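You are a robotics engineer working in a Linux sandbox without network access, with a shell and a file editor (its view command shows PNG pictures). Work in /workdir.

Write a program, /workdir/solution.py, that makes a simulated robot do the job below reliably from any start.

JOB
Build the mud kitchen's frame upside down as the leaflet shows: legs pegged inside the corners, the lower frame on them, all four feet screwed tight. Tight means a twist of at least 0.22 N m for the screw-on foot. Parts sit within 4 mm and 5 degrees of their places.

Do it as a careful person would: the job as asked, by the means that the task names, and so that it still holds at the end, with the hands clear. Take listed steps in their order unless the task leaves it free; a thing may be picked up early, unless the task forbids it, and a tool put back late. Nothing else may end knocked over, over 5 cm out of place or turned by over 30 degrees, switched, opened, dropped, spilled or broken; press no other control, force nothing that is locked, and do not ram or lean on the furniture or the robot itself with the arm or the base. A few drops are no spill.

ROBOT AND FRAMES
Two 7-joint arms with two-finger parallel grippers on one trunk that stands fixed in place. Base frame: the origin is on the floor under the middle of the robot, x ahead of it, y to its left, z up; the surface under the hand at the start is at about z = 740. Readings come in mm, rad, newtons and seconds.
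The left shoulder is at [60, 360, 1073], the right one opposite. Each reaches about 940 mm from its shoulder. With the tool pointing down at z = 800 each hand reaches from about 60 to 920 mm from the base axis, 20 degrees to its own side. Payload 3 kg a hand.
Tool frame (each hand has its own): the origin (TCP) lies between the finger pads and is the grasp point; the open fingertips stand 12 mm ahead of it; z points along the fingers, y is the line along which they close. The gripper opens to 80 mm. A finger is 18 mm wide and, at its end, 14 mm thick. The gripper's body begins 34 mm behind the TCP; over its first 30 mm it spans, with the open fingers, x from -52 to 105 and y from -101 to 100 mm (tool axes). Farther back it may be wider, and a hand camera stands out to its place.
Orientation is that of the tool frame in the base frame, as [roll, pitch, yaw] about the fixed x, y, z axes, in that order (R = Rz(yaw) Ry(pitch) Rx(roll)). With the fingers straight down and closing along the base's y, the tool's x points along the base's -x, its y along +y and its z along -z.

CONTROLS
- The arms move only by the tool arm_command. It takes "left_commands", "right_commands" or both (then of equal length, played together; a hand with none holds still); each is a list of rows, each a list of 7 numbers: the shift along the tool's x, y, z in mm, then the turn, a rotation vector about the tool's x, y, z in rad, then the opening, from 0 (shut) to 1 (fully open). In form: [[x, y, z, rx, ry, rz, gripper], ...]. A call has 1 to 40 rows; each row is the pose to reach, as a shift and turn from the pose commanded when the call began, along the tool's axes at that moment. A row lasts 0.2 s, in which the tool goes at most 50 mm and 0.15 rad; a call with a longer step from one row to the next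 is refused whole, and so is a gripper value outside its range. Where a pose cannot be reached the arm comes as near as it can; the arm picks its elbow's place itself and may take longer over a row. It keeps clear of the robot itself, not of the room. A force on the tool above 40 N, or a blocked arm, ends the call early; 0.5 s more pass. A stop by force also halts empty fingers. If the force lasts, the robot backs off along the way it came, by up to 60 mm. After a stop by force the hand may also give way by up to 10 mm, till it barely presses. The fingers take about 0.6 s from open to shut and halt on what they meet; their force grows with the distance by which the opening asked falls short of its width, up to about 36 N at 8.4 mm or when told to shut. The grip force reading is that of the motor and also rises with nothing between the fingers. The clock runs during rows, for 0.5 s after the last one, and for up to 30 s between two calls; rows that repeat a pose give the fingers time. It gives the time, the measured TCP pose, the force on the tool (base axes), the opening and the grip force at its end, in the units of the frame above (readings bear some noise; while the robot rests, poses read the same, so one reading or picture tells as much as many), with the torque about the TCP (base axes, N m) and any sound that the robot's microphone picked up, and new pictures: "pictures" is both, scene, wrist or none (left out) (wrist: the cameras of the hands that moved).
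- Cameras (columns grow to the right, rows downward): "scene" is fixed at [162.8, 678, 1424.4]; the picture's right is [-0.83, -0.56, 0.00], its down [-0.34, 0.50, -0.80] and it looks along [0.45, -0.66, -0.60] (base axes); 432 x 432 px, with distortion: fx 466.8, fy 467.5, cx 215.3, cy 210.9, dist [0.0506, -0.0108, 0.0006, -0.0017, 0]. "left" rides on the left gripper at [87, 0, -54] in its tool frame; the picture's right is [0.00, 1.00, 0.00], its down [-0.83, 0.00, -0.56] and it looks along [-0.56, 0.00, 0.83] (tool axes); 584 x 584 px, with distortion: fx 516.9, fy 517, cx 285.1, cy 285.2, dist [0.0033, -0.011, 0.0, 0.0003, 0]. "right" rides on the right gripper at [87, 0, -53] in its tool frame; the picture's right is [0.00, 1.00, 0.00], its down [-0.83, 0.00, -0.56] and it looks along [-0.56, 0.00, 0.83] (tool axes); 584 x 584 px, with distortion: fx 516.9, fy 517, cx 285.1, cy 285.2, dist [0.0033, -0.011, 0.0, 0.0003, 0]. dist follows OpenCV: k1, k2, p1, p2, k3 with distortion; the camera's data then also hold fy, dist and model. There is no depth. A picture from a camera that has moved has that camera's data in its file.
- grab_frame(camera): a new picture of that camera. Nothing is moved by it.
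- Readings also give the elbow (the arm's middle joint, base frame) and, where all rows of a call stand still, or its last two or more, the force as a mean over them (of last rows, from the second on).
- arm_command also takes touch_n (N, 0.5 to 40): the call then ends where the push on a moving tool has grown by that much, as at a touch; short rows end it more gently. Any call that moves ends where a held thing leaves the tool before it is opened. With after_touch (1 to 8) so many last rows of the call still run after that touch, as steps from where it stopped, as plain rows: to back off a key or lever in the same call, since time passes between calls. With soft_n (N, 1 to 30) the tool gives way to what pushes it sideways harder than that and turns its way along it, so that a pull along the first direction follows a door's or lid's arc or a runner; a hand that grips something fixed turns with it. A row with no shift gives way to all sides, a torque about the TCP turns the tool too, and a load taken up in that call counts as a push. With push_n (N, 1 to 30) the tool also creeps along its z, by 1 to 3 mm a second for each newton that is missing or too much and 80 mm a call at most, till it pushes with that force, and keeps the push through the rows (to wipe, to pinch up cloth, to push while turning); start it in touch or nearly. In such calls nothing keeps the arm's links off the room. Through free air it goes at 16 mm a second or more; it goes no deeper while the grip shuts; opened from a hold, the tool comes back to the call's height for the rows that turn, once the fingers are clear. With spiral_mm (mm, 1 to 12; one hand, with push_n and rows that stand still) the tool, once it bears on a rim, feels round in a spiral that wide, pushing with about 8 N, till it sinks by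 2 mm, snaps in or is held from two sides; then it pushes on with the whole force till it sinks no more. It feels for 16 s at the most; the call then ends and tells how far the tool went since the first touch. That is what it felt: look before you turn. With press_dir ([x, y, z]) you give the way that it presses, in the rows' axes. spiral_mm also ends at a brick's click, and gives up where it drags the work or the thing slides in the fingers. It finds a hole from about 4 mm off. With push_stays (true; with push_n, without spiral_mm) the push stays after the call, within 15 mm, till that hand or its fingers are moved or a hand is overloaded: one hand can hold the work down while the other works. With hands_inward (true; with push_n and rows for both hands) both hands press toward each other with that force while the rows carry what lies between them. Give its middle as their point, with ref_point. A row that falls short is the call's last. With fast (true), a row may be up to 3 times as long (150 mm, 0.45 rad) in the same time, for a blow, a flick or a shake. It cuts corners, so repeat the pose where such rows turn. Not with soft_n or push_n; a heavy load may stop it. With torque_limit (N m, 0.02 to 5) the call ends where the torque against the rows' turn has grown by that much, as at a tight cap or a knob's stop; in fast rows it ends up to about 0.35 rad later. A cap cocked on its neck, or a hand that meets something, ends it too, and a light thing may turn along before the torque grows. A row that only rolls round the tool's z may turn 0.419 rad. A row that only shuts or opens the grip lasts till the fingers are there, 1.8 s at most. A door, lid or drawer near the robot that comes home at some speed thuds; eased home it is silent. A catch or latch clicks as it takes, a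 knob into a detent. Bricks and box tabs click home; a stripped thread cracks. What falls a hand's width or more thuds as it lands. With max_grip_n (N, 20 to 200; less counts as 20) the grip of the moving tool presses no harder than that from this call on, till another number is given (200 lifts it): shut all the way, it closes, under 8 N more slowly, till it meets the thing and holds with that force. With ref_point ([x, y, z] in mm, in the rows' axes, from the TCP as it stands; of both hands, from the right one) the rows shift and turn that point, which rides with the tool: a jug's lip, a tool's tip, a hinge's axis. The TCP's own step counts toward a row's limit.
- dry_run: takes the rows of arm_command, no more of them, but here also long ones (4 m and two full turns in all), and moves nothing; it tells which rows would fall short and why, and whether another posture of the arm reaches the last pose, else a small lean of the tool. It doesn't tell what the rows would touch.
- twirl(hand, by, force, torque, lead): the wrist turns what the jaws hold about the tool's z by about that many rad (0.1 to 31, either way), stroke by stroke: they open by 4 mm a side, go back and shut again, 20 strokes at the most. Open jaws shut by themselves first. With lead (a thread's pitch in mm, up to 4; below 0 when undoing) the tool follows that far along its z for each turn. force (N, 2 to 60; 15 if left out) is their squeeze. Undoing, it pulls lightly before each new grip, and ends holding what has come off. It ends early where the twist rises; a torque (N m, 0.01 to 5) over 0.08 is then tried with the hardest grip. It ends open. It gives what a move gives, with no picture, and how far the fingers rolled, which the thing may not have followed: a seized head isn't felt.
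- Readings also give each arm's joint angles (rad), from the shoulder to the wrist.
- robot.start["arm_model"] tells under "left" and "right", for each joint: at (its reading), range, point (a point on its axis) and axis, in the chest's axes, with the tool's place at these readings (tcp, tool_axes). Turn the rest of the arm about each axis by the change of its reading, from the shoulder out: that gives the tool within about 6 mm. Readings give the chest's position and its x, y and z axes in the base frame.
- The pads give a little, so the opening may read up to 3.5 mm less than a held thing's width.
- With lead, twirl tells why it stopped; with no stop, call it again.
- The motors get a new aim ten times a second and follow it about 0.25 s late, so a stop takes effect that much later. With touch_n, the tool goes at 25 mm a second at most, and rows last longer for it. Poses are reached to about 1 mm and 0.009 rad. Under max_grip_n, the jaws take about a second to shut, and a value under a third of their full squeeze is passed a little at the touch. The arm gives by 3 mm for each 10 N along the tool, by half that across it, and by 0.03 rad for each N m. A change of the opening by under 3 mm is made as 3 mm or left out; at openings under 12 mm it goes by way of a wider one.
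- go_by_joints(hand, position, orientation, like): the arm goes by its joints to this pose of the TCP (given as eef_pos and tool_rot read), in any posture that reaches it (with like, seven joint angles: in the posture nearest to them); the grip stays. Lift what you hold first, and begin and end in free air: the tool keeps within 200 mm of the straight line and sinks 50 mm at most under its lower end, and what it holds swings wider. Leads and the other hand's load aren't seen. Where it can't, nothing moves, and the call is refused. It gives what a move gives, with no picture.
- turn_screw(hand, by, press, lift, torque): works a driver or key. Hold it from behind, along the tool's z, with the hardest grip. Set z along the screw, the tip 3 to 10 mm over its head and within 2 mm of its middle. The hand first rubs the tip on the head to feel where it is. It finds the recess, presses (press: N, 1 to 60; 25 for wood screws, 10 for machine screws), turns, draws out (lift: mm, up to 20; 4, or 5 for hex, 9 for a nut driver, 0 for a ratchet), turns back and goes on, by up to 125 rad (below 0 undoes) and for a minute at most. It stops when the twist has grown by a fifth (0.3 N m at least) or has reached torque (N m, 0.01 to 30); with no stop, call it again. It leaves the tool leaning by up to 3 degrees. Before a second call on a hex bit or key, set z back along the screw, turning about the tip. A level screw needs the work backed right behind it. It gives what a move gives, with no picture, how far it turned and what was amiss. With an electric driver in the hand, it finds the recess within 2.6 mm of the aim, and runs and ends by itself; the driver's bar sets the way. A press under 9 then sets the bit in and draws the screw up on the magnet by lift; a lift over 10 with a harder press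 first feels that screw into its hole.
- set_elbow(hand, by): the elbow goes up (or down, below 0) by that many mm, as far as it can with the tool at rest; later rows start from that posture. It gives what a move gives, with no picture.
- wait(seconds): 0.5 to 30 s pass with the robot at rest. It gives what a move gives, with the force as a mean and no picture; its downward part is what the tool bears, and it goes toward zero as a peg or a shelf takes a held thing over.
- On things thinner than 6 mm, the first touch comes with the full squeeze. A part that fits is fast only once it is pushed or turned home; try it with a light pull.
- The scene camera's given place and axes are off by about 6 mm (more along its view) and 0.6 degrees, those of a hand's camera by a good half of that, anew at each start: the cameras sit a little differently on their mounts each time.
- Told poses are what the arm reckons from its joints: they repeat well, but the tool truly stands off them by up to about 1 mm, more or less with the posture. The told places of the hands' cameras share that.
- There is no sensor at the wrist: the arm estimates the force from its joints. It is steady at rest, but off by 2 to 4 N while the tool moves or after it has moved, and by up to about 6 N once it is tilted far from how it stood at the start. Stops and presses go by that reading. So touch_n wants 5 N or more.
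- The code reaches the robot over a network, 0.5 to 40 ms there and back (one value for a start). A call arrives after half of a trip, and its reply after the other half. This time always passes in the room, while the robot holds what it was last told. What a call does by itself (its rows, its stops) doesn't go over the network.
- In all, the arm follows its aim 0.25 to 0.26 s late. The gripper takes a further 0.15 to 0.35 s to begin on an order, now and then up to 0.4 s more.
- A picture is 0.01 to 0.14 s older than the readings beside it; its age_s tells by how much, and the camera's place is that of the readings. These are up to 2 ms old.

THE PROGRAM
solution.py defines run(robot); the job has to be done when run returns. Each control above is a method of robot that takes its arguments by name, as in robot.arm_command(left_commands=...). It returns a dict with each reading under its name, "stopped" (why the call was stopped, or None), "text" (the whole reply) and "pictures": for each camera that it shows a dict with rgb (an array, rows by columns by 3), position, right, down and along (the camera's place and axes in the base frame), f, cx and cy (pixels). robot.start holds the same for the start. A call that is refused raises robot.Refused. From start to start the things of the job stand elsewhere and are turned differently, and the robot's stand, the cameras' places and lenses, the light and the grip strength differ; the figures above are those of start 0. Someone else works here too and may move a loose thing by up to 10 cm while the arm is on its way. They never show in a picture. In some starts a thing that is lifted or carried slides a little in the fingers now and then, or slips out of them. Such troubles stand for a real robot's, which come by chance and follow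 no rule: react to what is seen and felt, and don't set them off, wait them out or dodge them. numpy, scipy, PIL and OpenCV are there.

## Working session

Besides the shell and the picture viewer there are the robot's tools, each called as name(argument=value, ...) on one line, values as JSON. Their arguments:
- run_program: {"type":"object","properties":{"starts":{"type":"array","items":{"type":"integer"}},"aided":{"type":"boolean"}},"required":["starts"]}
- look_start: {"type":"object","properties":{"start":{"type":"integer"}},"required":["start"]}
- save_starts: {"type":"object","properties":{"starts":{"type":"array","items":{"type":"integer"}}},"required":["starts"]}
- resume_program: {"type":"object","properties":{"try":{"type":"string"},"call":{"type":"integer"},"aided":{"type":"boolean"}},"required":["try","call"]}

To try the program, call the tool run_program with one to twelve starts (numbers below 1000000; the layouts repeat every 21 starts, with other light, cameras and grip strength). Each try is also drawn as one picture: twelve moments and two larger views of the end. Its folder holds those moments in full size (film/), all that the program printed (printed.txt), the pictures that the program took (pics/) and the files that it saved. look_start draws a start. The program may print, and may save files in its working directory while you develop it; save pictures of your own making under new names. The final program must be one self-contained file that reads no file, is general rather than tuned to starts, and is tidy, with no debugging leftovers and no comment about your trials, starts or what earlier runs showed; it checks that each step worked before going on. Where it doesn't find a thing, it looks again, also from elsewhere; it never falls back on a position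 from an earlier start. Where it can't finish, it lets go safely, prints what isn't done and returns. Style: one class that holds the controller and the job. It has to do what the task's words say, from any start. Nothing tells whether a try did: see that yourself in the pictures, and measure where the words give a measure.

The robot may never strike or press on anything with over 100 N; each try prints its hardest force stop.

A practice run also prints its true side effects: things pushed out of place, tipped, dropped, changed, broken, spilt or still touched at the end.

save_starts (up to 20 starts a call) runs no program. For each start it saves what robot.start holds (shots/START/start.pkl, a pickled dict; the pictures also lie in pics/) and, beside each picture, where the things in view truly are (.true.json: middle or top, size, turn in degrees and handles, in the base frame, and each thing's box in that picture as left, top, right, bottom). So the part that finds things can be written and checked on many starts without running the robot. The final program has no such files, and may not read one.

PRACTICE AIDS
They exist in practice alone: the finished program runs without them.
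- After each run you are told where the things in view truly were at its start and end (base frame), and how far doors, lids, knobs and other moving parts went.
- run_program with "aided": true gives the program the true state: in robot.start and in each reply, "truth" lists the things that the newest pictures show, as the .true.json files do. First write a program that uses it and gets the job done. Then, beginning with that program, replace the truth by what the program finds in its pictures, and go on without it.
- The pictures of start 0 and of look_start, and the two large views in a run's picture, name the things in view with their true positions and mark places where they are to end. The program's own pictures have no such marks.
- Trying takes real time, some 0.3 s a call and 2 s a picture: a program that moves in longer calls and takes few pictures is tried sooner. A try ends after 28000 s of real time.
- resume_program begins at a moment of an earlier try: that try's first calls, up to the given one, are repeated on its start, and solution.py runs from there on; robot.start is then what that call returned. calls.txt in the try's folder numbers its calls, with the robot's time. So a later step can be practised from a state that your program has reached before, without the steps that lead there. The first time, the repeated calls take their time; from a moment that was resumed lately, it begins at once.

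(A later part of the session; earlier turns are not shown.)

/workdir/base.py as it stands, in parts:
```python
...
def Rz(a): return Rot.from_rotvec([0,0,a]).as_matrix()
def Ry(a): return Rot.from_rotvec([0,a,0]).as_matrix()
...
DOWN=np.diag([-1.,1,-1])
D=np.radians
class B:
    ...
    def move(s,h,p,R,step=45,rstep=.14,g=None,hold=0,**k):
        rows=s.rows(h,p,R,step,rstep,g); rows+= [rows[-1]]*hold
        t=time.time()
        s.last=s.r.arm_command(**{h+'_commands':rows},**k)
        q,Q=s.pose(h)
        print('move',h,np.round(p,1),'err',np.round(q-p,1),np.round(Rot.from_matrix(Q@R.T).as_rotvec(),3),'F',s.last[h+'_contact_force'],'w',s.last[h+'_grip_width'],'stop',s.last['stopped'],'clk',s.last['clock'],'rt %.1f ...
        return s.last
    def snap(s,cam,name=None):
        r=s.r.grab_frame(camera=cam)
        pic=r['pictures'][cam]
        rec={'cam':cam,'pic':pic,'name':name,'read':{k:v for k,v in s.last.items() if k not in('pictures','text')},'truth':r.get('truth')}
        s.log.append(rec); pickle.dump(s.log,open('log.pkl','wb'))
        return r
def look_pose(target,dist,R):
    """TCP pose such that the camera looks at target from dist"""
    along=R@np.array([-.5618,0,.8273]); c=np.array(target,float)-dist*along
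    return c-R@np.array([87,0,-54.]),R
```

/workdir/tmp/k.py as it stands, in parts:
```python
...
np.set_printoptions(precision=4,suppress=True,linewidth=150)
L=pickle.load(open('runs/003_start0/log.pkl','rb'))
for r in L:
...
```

```bash
cd /workdir; cat > ex2.py <<'E'
def O(yaw,tilt): return Rz(D(yaw))@Ry(D(-tilt))@DOWN
def run(robot):
    b=B(robot)
    b.move('left',[520,100,1100],DOWN)
    b.move('right',[480,-300,1100],O(40,20))
    b.move('right',*look_pose([520,100,1190],450,O(90,50))); b.snap('right')
    b.move('left',[520,100,1100],O(90,0),g=.3); b.snap('right')
    b.move('left',[520,100,1100],O(0,0),g=0); b.snap('left')
    b.move('right',*look_pose([520,100,1130],260,O(90,50))); b.snap('right')
    b.move('left',[520,100,1100],O(-90,0),g=.4); b.snap('right'); b.snap('left')
    b.move('right',[480,-300,1100],O(40,20))
    b.move('left',[450,400,1100],O(0,0),g=1)
    c=[685,-171,790]
    for yaw,tilt,d in[(0,0,480),(60,-5,450),(100,-10,420),(-50,-10,450),(-100,-20,400),(10,-25,380)]:
        b.move('right',*look_pose(c,d,O(yaw,tilt))); b.snap('right')
    b.move('right',[480,-380,1080],DOWN)
    b.move('right',*look_pose([486,-231,750],170,O(0,0))); b.snap('right')
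    b.move('right',*look_pose([499,-314,750],170,O(0,0))); b.snap('right')
    b.move('right',*look_pose([499,-314,750],170,O(80,0))); b.snap('right')
    b.move('right',[480,-380,1080],O(80,0))
    b.move('right',*look_pose([630,-360,780],190,O(100,15))); b.snap('right')
    b.move('right',[480,-380,1080],O(80,0))
    b.move('right',[450,-450,1100],DOWN)
    for yaw,tilt,d in[(0,0,480),(-60,0,450),(-100,0,420)]:
        b.move('left',*look_pose(c,d,O(yaw,tilt))); b.snap('left')
    b.move('left',[500,200,1080],O(-60,0))
    for yaw,tilt,d in[(-60,0,380),(0,0,380),(50,0,420),(0,-25,350)]:
        b.move('left',*look_pose([620,200,780],d,O(yaw,tilt))); b.snap('left')
E
cat base.py ex2.py > solution.py
```

```text
(no output)
```

run_program(starts=[0])

```text
start 0: the program ran to its end; ended at 72 s after 54 calls; force stops 0; side effects: none; picture: runs/004_start0/film.png
truly, at the start (base frame, mm): upturned top frame middle [685.0, -171.0, 773.0], turned -80.0 degrees; pine leg middle [697.0, 98.0, 839.0], turned -18.0 degrees; red locking peg middle [474.0, 74.0, 751.0], turned -4.0 degrees; pine leg middle [781.0, -468.0, 839.0], turned -64.0 degrees; red locking peg middle [475.0, -414.0, 751.0], turned -15.0 degrees; pine leg middle [510.0, -527.0, 839.0], turned -164.0 degrees; red locking peg middle [499.0, -314.0, 751.0], turned -13.0 degrees; pine leg middle [545.0, 367.0, 839.0], turned -10.0 degrees; red locking peg middle [536.0, 115.0, 751.0], turned -11.0 degrees; long lower rail middle [639.0, 277.0, 749.0], turned 0.0 degrees; short lower rail middle [536.0, 217.0, 749.0], turned -176.0 degrees; long lower rail middle [594.0, -588.0, 749.0], turned 0.0 degrees; short lower rail middle [582.0, -675.0, 749.0], turned 2.0 degrees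; screw-on foot middle [784.0, 143.0, 750.0], turned -59.0 degrees; screw-on foot middle [655.0, -490.0, 750.0], turned 143.0 degrees; screw-on foot middle [486.0, -231.0, 750.0], turned -150.0 degrees
truly, at the end (base frame, mm): upturned top frame middle [685.0, -171.0, 773.0], turned -80.0 degrees; pine leg middle [697.0, 98.0, 839.0], turned -18.0 degrees; red locking peg middle [474.0, 74.0, 751.0], turned -4.0 degrees; pine leg middle [781.0, -468.0, 839.0], turned -64.0 degrees; red locking peg middle [475.0, -414.0, 751.0], turned -15.0 degrees; pine leg middle [510.0, -527.0, 839.0], turned -164.0 degrees; red locking peg middle [499.0, -314.0, 751.0], turned -13.0 degrees; pine leg middle [545.0, 367.0, 839.0], turned -10.0 degrees; red locking peg middle [536.0, 115.0, 751.0], turned -11.0 degrees; long lower rail middle [639.0, 277.0, 749.0], turned 0.0 degrees; short lower rail middle [536.0, 217.0, 749.0], turned -176.0 degrees; long lower rail middle [594.0, -588.0, 749.0], turned 0.0 degrees; short lower rail middle [582.0, -675.0, 749.0], turned 2.0 degrees; screw-on foot middle [784.0, 143.0, 750.0], turned -59.0 degrees; screw-on foot middle [655.0, -490.0, 750.0], turned 143.0 degrees; screw-on foot middle [486.0, -231.0, 750.0], turned -150.0 degrees
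.3] [-0.002 -0.006 -0.003] F [0.3, 0.9, 0.0] w 80.1 stop None clk 26.4 rt 0.8
move right [ 615.6  -88.3 1132.2] err [0.3 1.  0.9] [ 0.     0.005 -0.006] F [0.1, 0.3, 1.5] w 80.1 stop None clk 30.9 rt 2.2
move right [ 691.  -136.8 1097.3] err [ 0.6 -0.6  0.1] [ 0.005 -0.    -0.   ] F [-0.9, 0.1, -0.2] w 80.1 stop None clk 32.8 rt 1.1
move right [ 680.5 -171.8 1079.4] err [-0.2 -0.2  0.1] [-0.005  0.001  0.005] F [0.5, -0.2, -0.1] w 80.1 stop None clk 36.2 rt 1.9
move right [ 480 -380 1080] err [ 0.9  1.5 -1.4] [ 0.    -0.003 -0.006] F [-0.4, 0.2, 0.5] w 80.1 stop None clk 39.0 rt 1.3
move right [ 477.5 -231.   836.6] err [-0.3  0.6  0.7] [ 0.001 -0.005  0.002] F [-0.8, -0.1, 0.6] w 80.1 stop None clk 40.9 rt 1.0
move right [ 490.5 -314.   836.6] err [-1.2 -0.8 -0.1] [0.002 0.007 0.004] F [1.3, 0.5, 0.7] w 80.1 stop None clk 42.6 rt 0.9
move right [ 497.5 -322.4  836.6] err [ 0.1 -0.2  0.1] [ 0.     0.002 -0.002] F [0.0, 0.4, -0.4] w 80.1 stop None clk 45.1 rt 1.3
move right [ 480 -380 1080] err [-1.5  0.6 -1. ] [ 0.002 -0.002 -0.004] F [0.7, 0.6, -0.7] w 80.1 stop None clk 46.9 rt 0.9
move right [ 637.9 -405.1  874.6] err [ 0.8 -0.2  0.5] [-0.004 -0.001  0.008] F [-0.5, 0.0, -1.0] w 80.1 stop None clk 48.7 rt 0.9
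move right [ 480 -380 1080] err [ 0.2  0.2 -0.1] [ 0.002 -0.004 -0.007] F [1.9, -0.3, -0.1] w 80.1 stop None clk 50.5 rt 0.9
move right [ 450 -450 1100] err [0.2 0.1 0.5] [0.002 0.003 0.002] F [-0.1, 0.1, -0.6] w 80.1 stop None clk 53.0 rt 1.2
move left [ 502.3 -171.  1133.1] err [ 1.7  0.6 -1.6] [0.006 0.    0.004] F [-0.4, 0.0, 0.7] w 80.1 stop None clk 56.1 rt 1.5
move left [ 602.1  -27.4 1108.3] err [-0.4 -0.9  0.6] [-0.005  0.    -0.005] F [-0.3, 0.1, 0.1] w 80.1 stop None clk 58.3 rt 1.1
move left [ 710.9  -24.3 1083.5] err [-0.2  0.8 -0.8] [ 0.001 -0.004 -0.   ] F [0.9, 0.5, -0.5] w 80.1 stop None clk 59.8 rt 0.7
move left [ 500  200 1080] err [ 1.1 -2.1  1.2] [-0.     0.001  0.007] F [-0.7, 0.8, 0.5] w 80.1 stop None clk 62.6 rt 1.5
move left [ 556.8  309.5 1040.4] err [-1.4 -0.1 -0.5] [ 0.     0.002 -0.001] F [0.6, -0.3, 0.3] w 80.1 stop None clk 64.5 rt 1.2
move left [ 493.5  200.  1040.4] err [-0.   1.8 -0.3] [ 0.004 -0.    -0.001] F [-0.6, 0.2, -1.0] w 80.1 stop None clk 67.5 rt 1.6
move left [ 524.3   85.9 1073.5] err [-0.5 -0.8  0.7] [-0.002 -0.003  0.002] F [0.0, 0.3, -0.1] w 80.1 stop None clk 69.5 rt 1.1
move left [ 620.2  200.  1039.8] err [ 0.5  0.4 -0.4] [-0.005  0.006 -0.001] F [-1.3, 1.0, 0.2] w 80.1 stop None clk 71.5 rt 1.1
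```

```bash
cd /workdir; cat > mont.py <<'E'
import sys,pickle,cv2,numpy as np
def mont(ims,out,cols=3,size=584):
    ims=[cv2.resize(i,(size,size),interpolation=cv2.INTER_AREA) if i.shape[0]!=size else i for i in ims]
    while len(ims)%cols: ims.append(np.zeros_like(ims[0]))
    cv2.imwrite(out,np.vstack([np.hstack(ims[i:i+cols]) for i in range(0,len(ims),cols)]))
if __name__=='__main__':
    L=pickle.load(open(sys.argv[1]+'/log.pkl','rb'))
    idx=eval(sys.argv[2]); cols=int(sys.argv[3]) if len(sys.argv)>3 else 3; size=int(sys.argv[4]) if len(sys.argv)>4 else 584
    ims=[]
    for i in idx:
        im=L[i]['pic']['rgb'][:,:,::-1].copy(); cv2.putText(im,str(i),(5,25),0,.8,(0,255,255),2); ims.append(im)
    mont(ims,'tmp/a.png',cols,size)
E
python3 mont.py runs/004_start0 "range(6)"; cut -c1-170 runs/004_start0/printed.txt
```

```text
move left [ 520  100 1100] err [ 0.1 -0.2 -0.2] [-0.002 -0.002  0.001] F [-0.2, -0.7, 0.3] w 80.1 stop None clk 1.4 rt 0.8
move right [ 480 -300 1100] err [-0.7  0.2  0.3] [-0.004  0.002 -0.001] F [-1.1, 0.0, 1.2] w 80.1 stop None clk 3.1 rt 0.9
move right [ 520.  -250.4 1267.6] err [-0.5 -0.3  1. ] [ 0.    -0.009  0.003] F [-0.7, 0.1, 2.9] w 80.1 stop None clk 5.3 rt 1.2
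move left [ 520  100 1100] err [ 0.3 -0.1  0.2] [ 0.002 -0.004 -0.002] F [-0.2, 0.1, -0.1] w 23.5 stop None clk 8.3 rt 1.4
move left [ 520  100 1100] err [-0.2  0.3  0.3] [-0.004  0.005  0.   ] F [0.1, -0.9, 1.0] w 0.0 stop None clk 11.2 rt 1.4
move right [ 520.   -61.4 1188.3] err [-0.5  0.7 -0.2] [ 0.002  0.004 -0.   ] F [-1.6, -0.1, 2.9] w 80.1 stop None clk 12.7 rt 0.8
move left [ 520  100 1100] err [-0.3 -0.2  0.1] [-0.002 -0.002 -0.004] F [-0.2, 0.9, -0.2] w 31.9 stop None clk 15.7 rt 1.5
move right [ 480 -300 1100] err [-0.4 -0.3  0.2] [ 0.001 -0.003 -0.002] F [0.6, 1.0, 1.9] w 80.1 stop None clk 17.8 rt 1.0
move left [ 450  400 1100] err [-0.5  0.4  0.8] [-0.     0.002 -0.004] F [-0.4, -1.1, 0.6] w 80.1 stop None clk 20.7 rt 1.7
move right [ 502.3 -171.  1133.1] err [ 0.5  0.4 -1. ] [-0.006  0.003 -0.006] F [0.4, 0.3, -0.2] w 80.1 stop None clk 22.7 rt 1.0
move right [ 616.3 -290.  1121.5] err [0.8 0.5 0.1] [0.004 0.005 0.01 ] F [0.5, 0.9, 0.4] w 80.1 stop None clk 24.8 rt 1.1
move right [ 701.6 -265.3 1104.9] err [ 0.3 -0.8  0.3] [-0.002 -0.006 -0.003] F [0.3, 0.9, 0.0] w 80.1 stop None clk 26.4 rt 0.8
move right [ 615.6  -88.3 1132.2] err [0.3 1.  0.9] [ 0.     0.005 -0.006] F [0.1, 0.3, 1.5] w 80.1 stop None clk 30.9 rt 2.2
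move right [ 691.  -136.8 1097.3] err [ 0.6 -0.6  0.1] [ 0.005 -0.    -0.   ] F [-0.9, 0.1, -0.2] w 80.1 stop None clk 32.8 rt 1.1
move right [ 680.5 -171.8 1079.4] err [-0.2 -0.2  0.1] [-0.005  0.001  0.005] F [0.5, -0.2, -0.1] w 80.1 stop None clk 36.2 rt 1.9
move right [ 480 -380 1080] err [ 0.9  1.5 -1.4] [ 0.    -0.003 -0.006] F [-0.4, 0.2, 0.5] w 80.1 stop None clk 39.0 rt 1.3
move right [ 477.5 -231.   836.6] err [-0.3  0.6  0.7] [ 0.001 -0.005  0.002] F [-0.8, -0.1, 0.6] w 80.1 stop None clk 40.9 rt 1.0
move right [ 490.5 -314.   836.6] err [-1.2 -0.8 -0.1] [0.002 0.007 0.004] F [1.3, 0.5, 0.7] w 80.1 stop None clk 42.6 rt 0.9
move right [ 497.5 -322.4  836.6] err [ 0.1 -0.2  0.1] [ 0.     0.002 -0.002] F [0.0, 0.4, -0.4] w 80.1 stop None clk 45.1 rt 1.3
move right [ 480 -380 1080] err [-1.5  0.6 -1. ] [ 0.002 -0.002 -0.004] F [0.7, 0.6, -0.7] w 80.1 stop None clk 46.9 rt 0.9
move right [ 637.9 -405.1  874.6] err [ 0.8 -0.2  0.5] [-0.004 -0.001  0.008] F [-0.5, 0.0, -1.0] w 80.1 stop None clk 48.7 rt 0.9
move right [ 480 -380 1080] err [ 0.2  0.2 -0.1] [ 0.002 -0.004 -0.007] F [1.9, -0.3, -0.1] w 80.1 stop None clk 50.5 rt 0.9
move right [ 450 -450 1100] err [0.2 0.1 0.5] [0.002 0.003 0.002] F [-0.1, 0.1, -0.6] w 80.1 stop None clk 53.0 rt 1.2
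move left [ 502.3 -171.  1133.1] err [ 1.7  0.6 -1.6] [0.006 0.    0.004] F [-0.4, 0.0, 0.7] w 80.1 stop None clk 56.1 rt 1.5
move left [ 602.1  -27.4 1108.3] err [-0.4 -0.9  0.6] [-0.005  0.    -0.005] F [-0.3, 0.1, 0.1] w 80.1 stop None clk 58.3 rt 1.1
move left [ 710.9  -24.3 1083.5] err [-0.2  0.8 -0.8] [ 0.001 -0.004 -0.   ] F [0.9, 0.5, -0.5] w 80.1 stop None clk 59.8 rt 0.7
move left [ 500  200 1080] err [ 1.1 -2.1  1.2] [-0.     0.001  0.007] F [-0.7, 0.8, 0.5] w 80.1 stop None clk 62.6 rt 1.5
move left [ 556.8  309.5 1040.4] err [-1.4 -0.1 -0.5] [ 0.     0.002 -0.001] F [0.6, -0.3, 0.3] w 80.1 stop None clk 64.5 rt 1.2
move left [ 493.5  200.  1040.4] err [-0.   1.8 -0.3] [ 0.004 -0.    -0.001] F [-0.6, 0.2, -1.0] w 80.1 stop None clk 67.5 rt 1.6
move left [ 524.3   85.9 1073.5] err [-0.5 -0.8  0.7] [-0.002 -0.003  0.002] F [0.0, 0.3, -0.1] w 80.1 stop None clk 69.5 rt 1.1
move left [ 620.2  200.  1039.8] err [ 0.5  0.4 -0.4] [-0.005  0.006 -0.001] F [-1.3, 1.0, 0.2] w 80.1 stop None clk 71.5 rt 1.1
```

View /workdir/tmp/a.png

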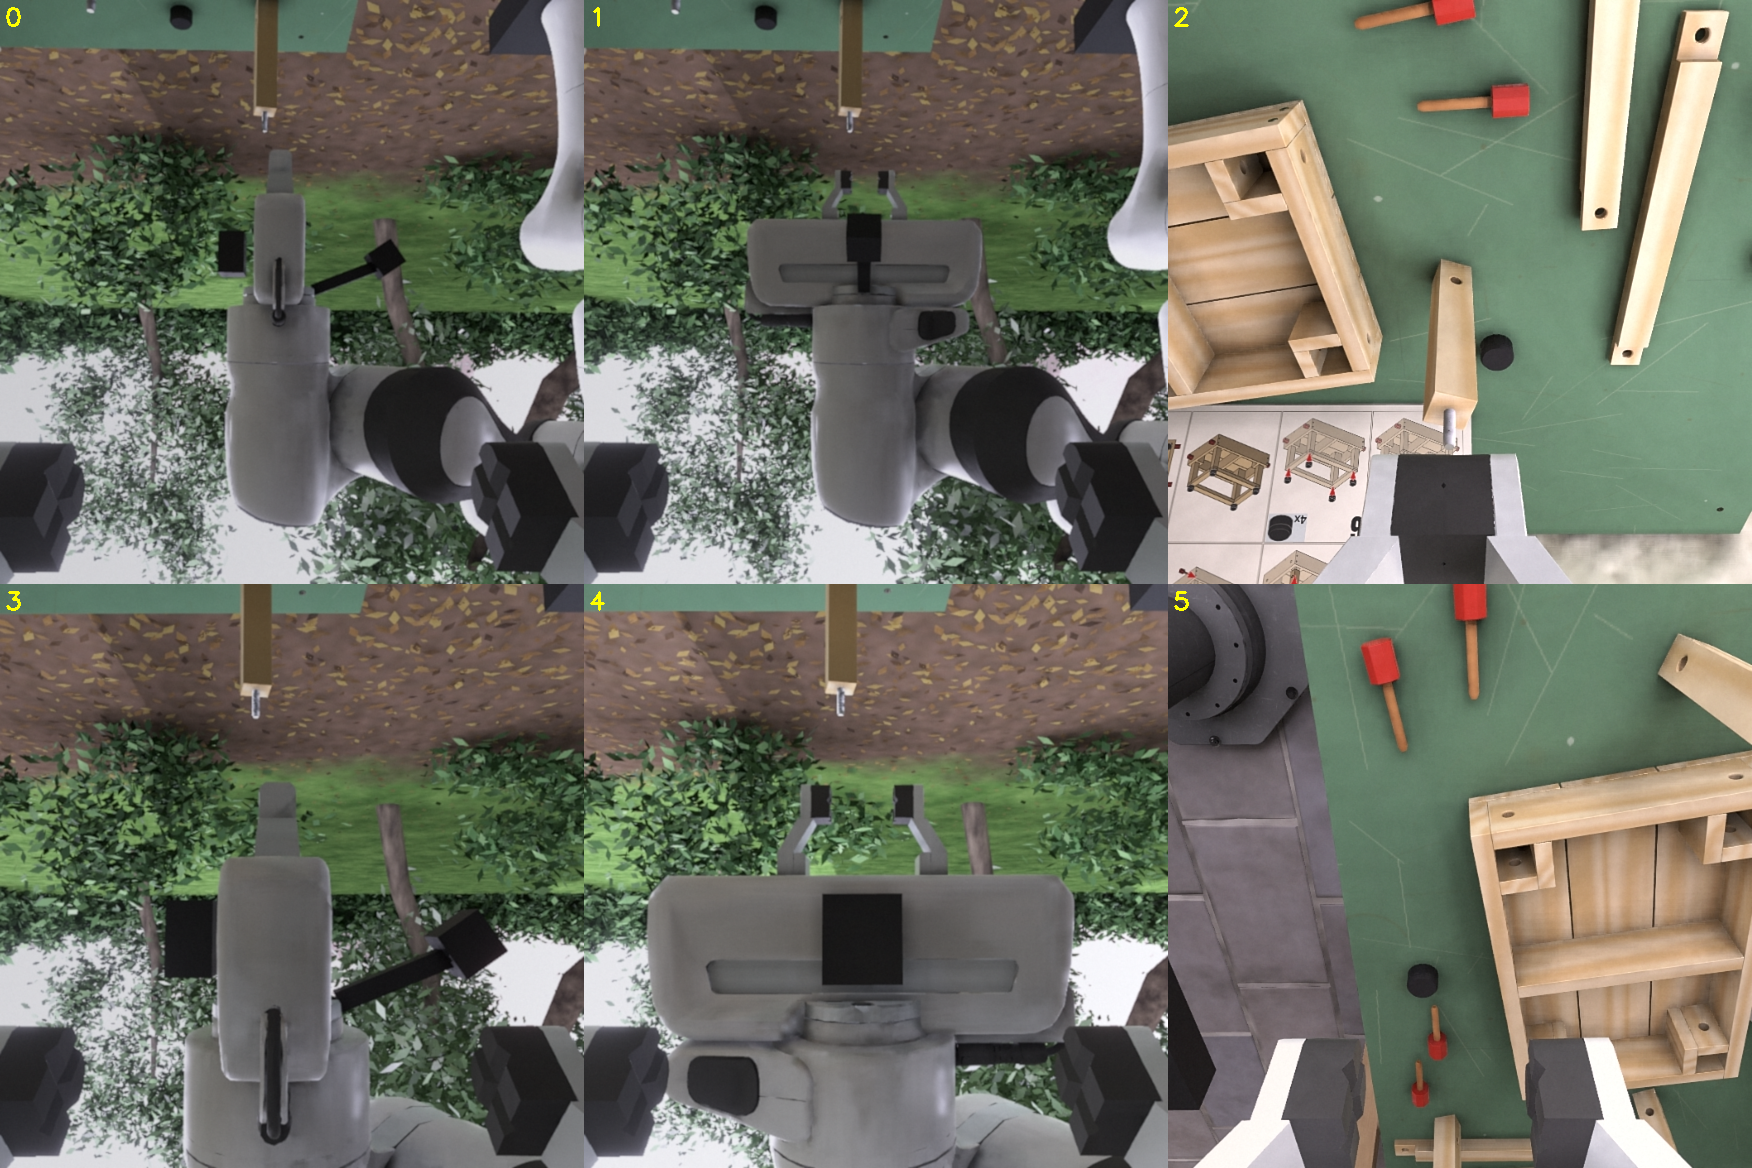

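```bash
cd /workdir; python3 mont.py runs/004_start0 "[6,8,12,13,14,15,19,20,22]"
```

```text
(no output)
```

View /workdir/tmp/a.png

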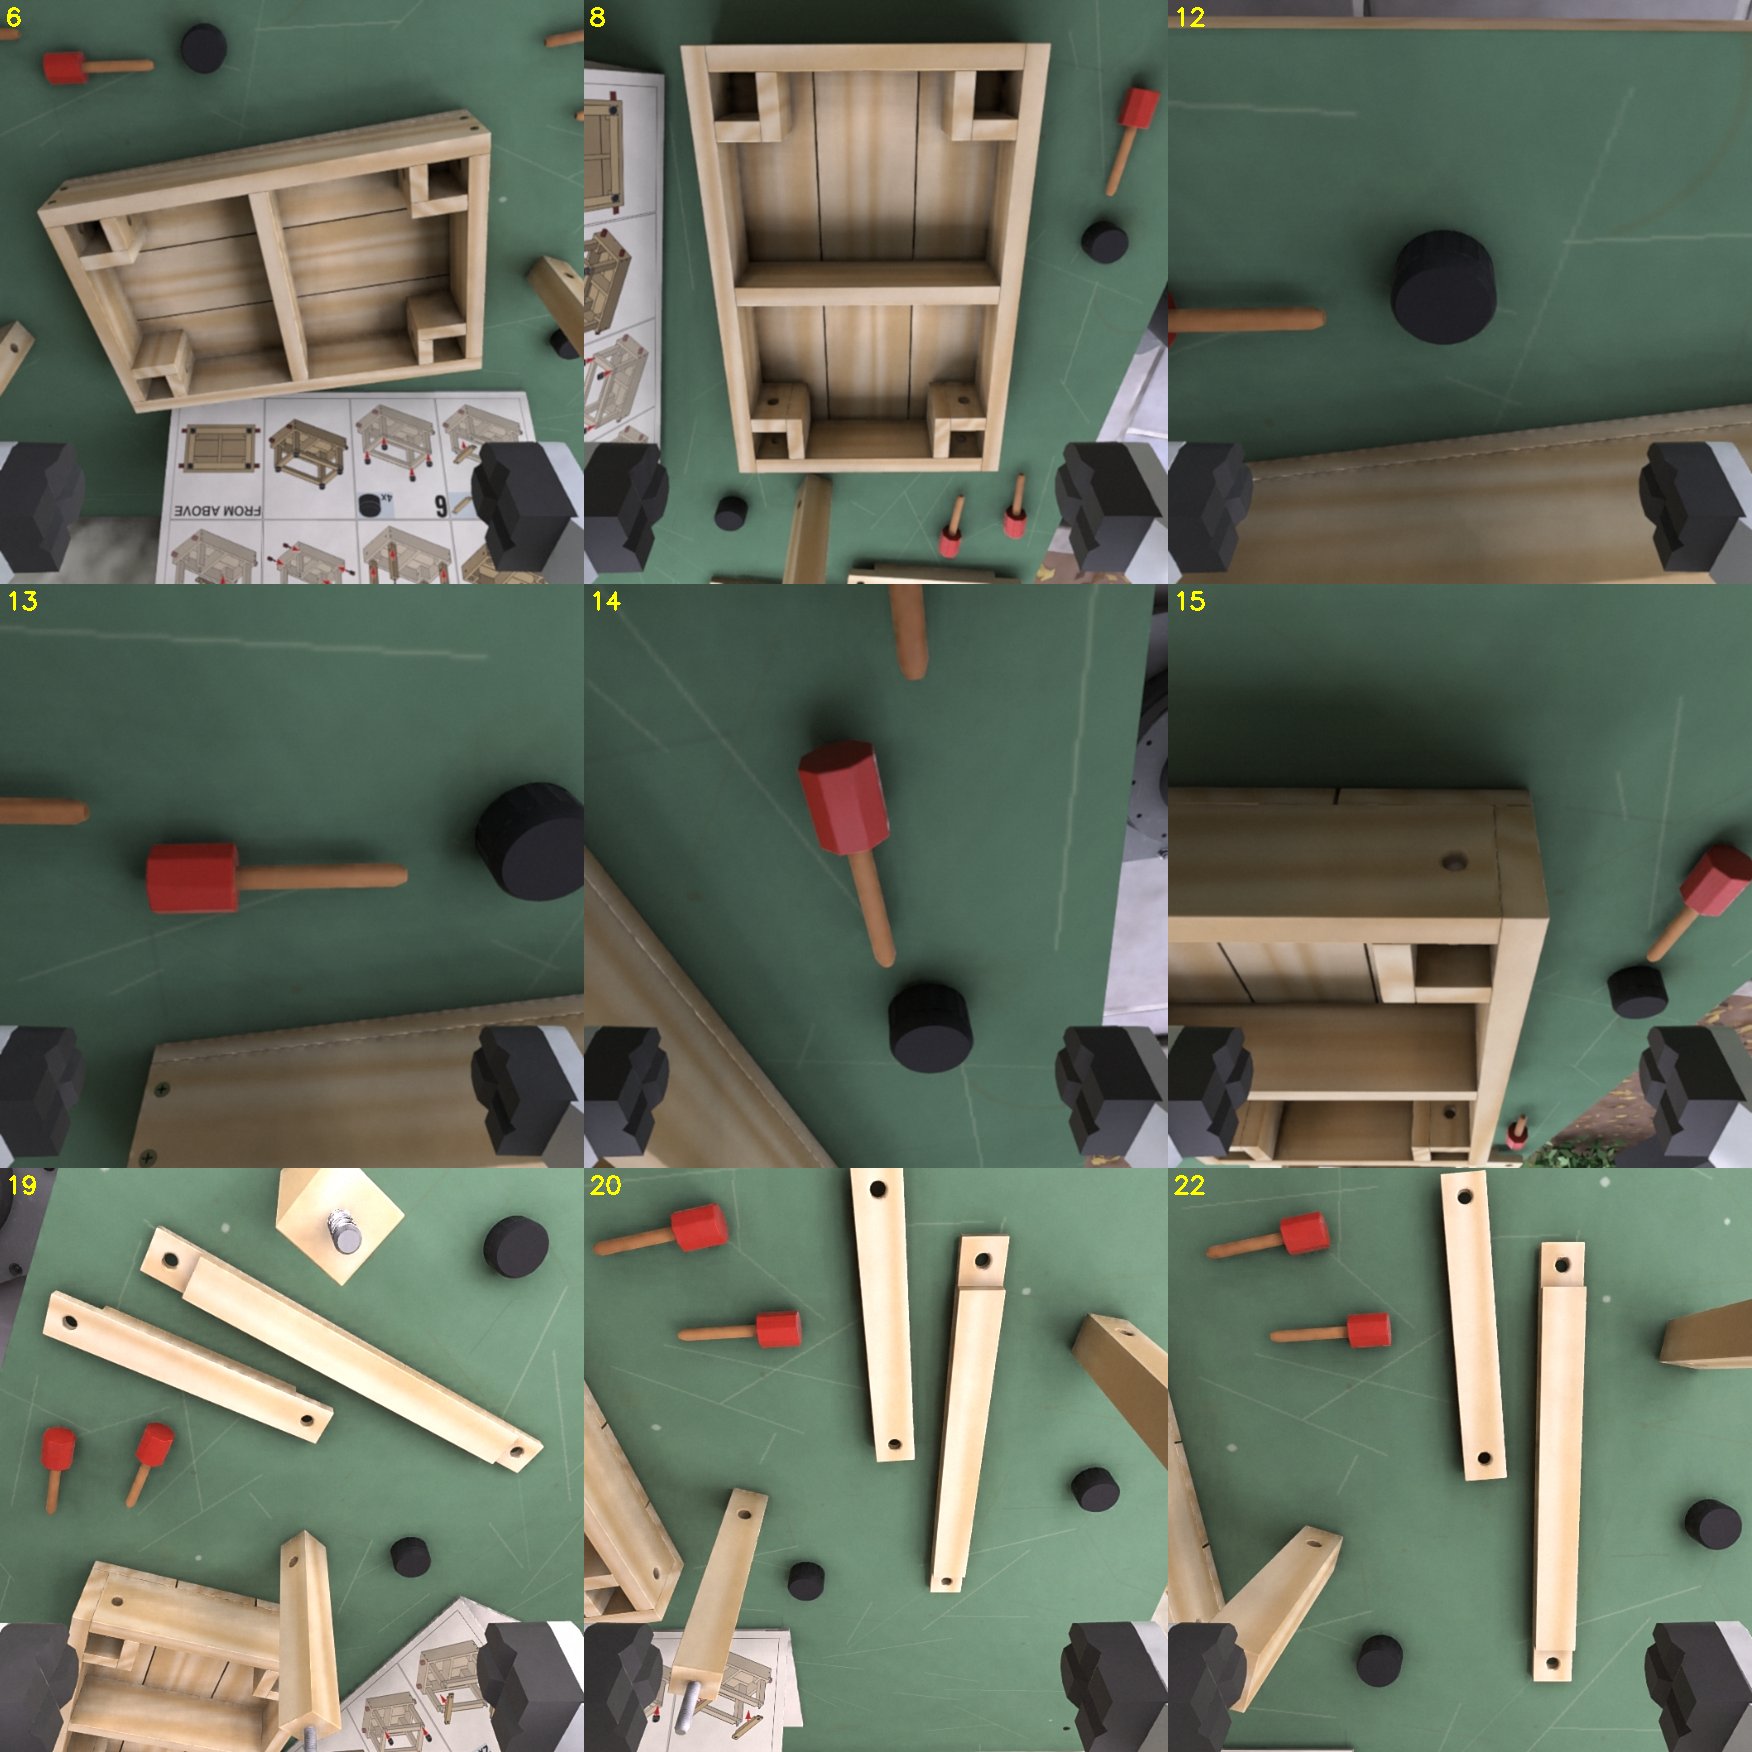

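```bash
cd /workdir; python3 -c "
import cv2,numpy as np,pickle
L=pickle.load(open('runs/004_start0/log.pkl','rb'));M=pickle.load(open('runs/003_start0/log.pkl','rb'))
def c(l,i,x,y,w): return cv2.resize(l[i]['pic']['rgb'][y-w:y+w,x-w:x+w,::-1],(500,500),interpolation=cv2.INTER_CUBIC)
a=[c(M,4,275,250,90),c(L,15,290,370,90),c(L,15,286,278,30),c(L,13,370,290,60),c(L,12,275,288,70),c(L,20,398,95,45)]
a[2]=np.clip(a[2]*2.,0,255).astype('u1');a[4]=np.clip(a[4]*2.5,0,255).astype('u1')
cv2.imwrite('tmp/b.png',np.vstack([np.hstack(a[:3]),np.hstack(a[3:])]))
"
```

```text
(no output)
```

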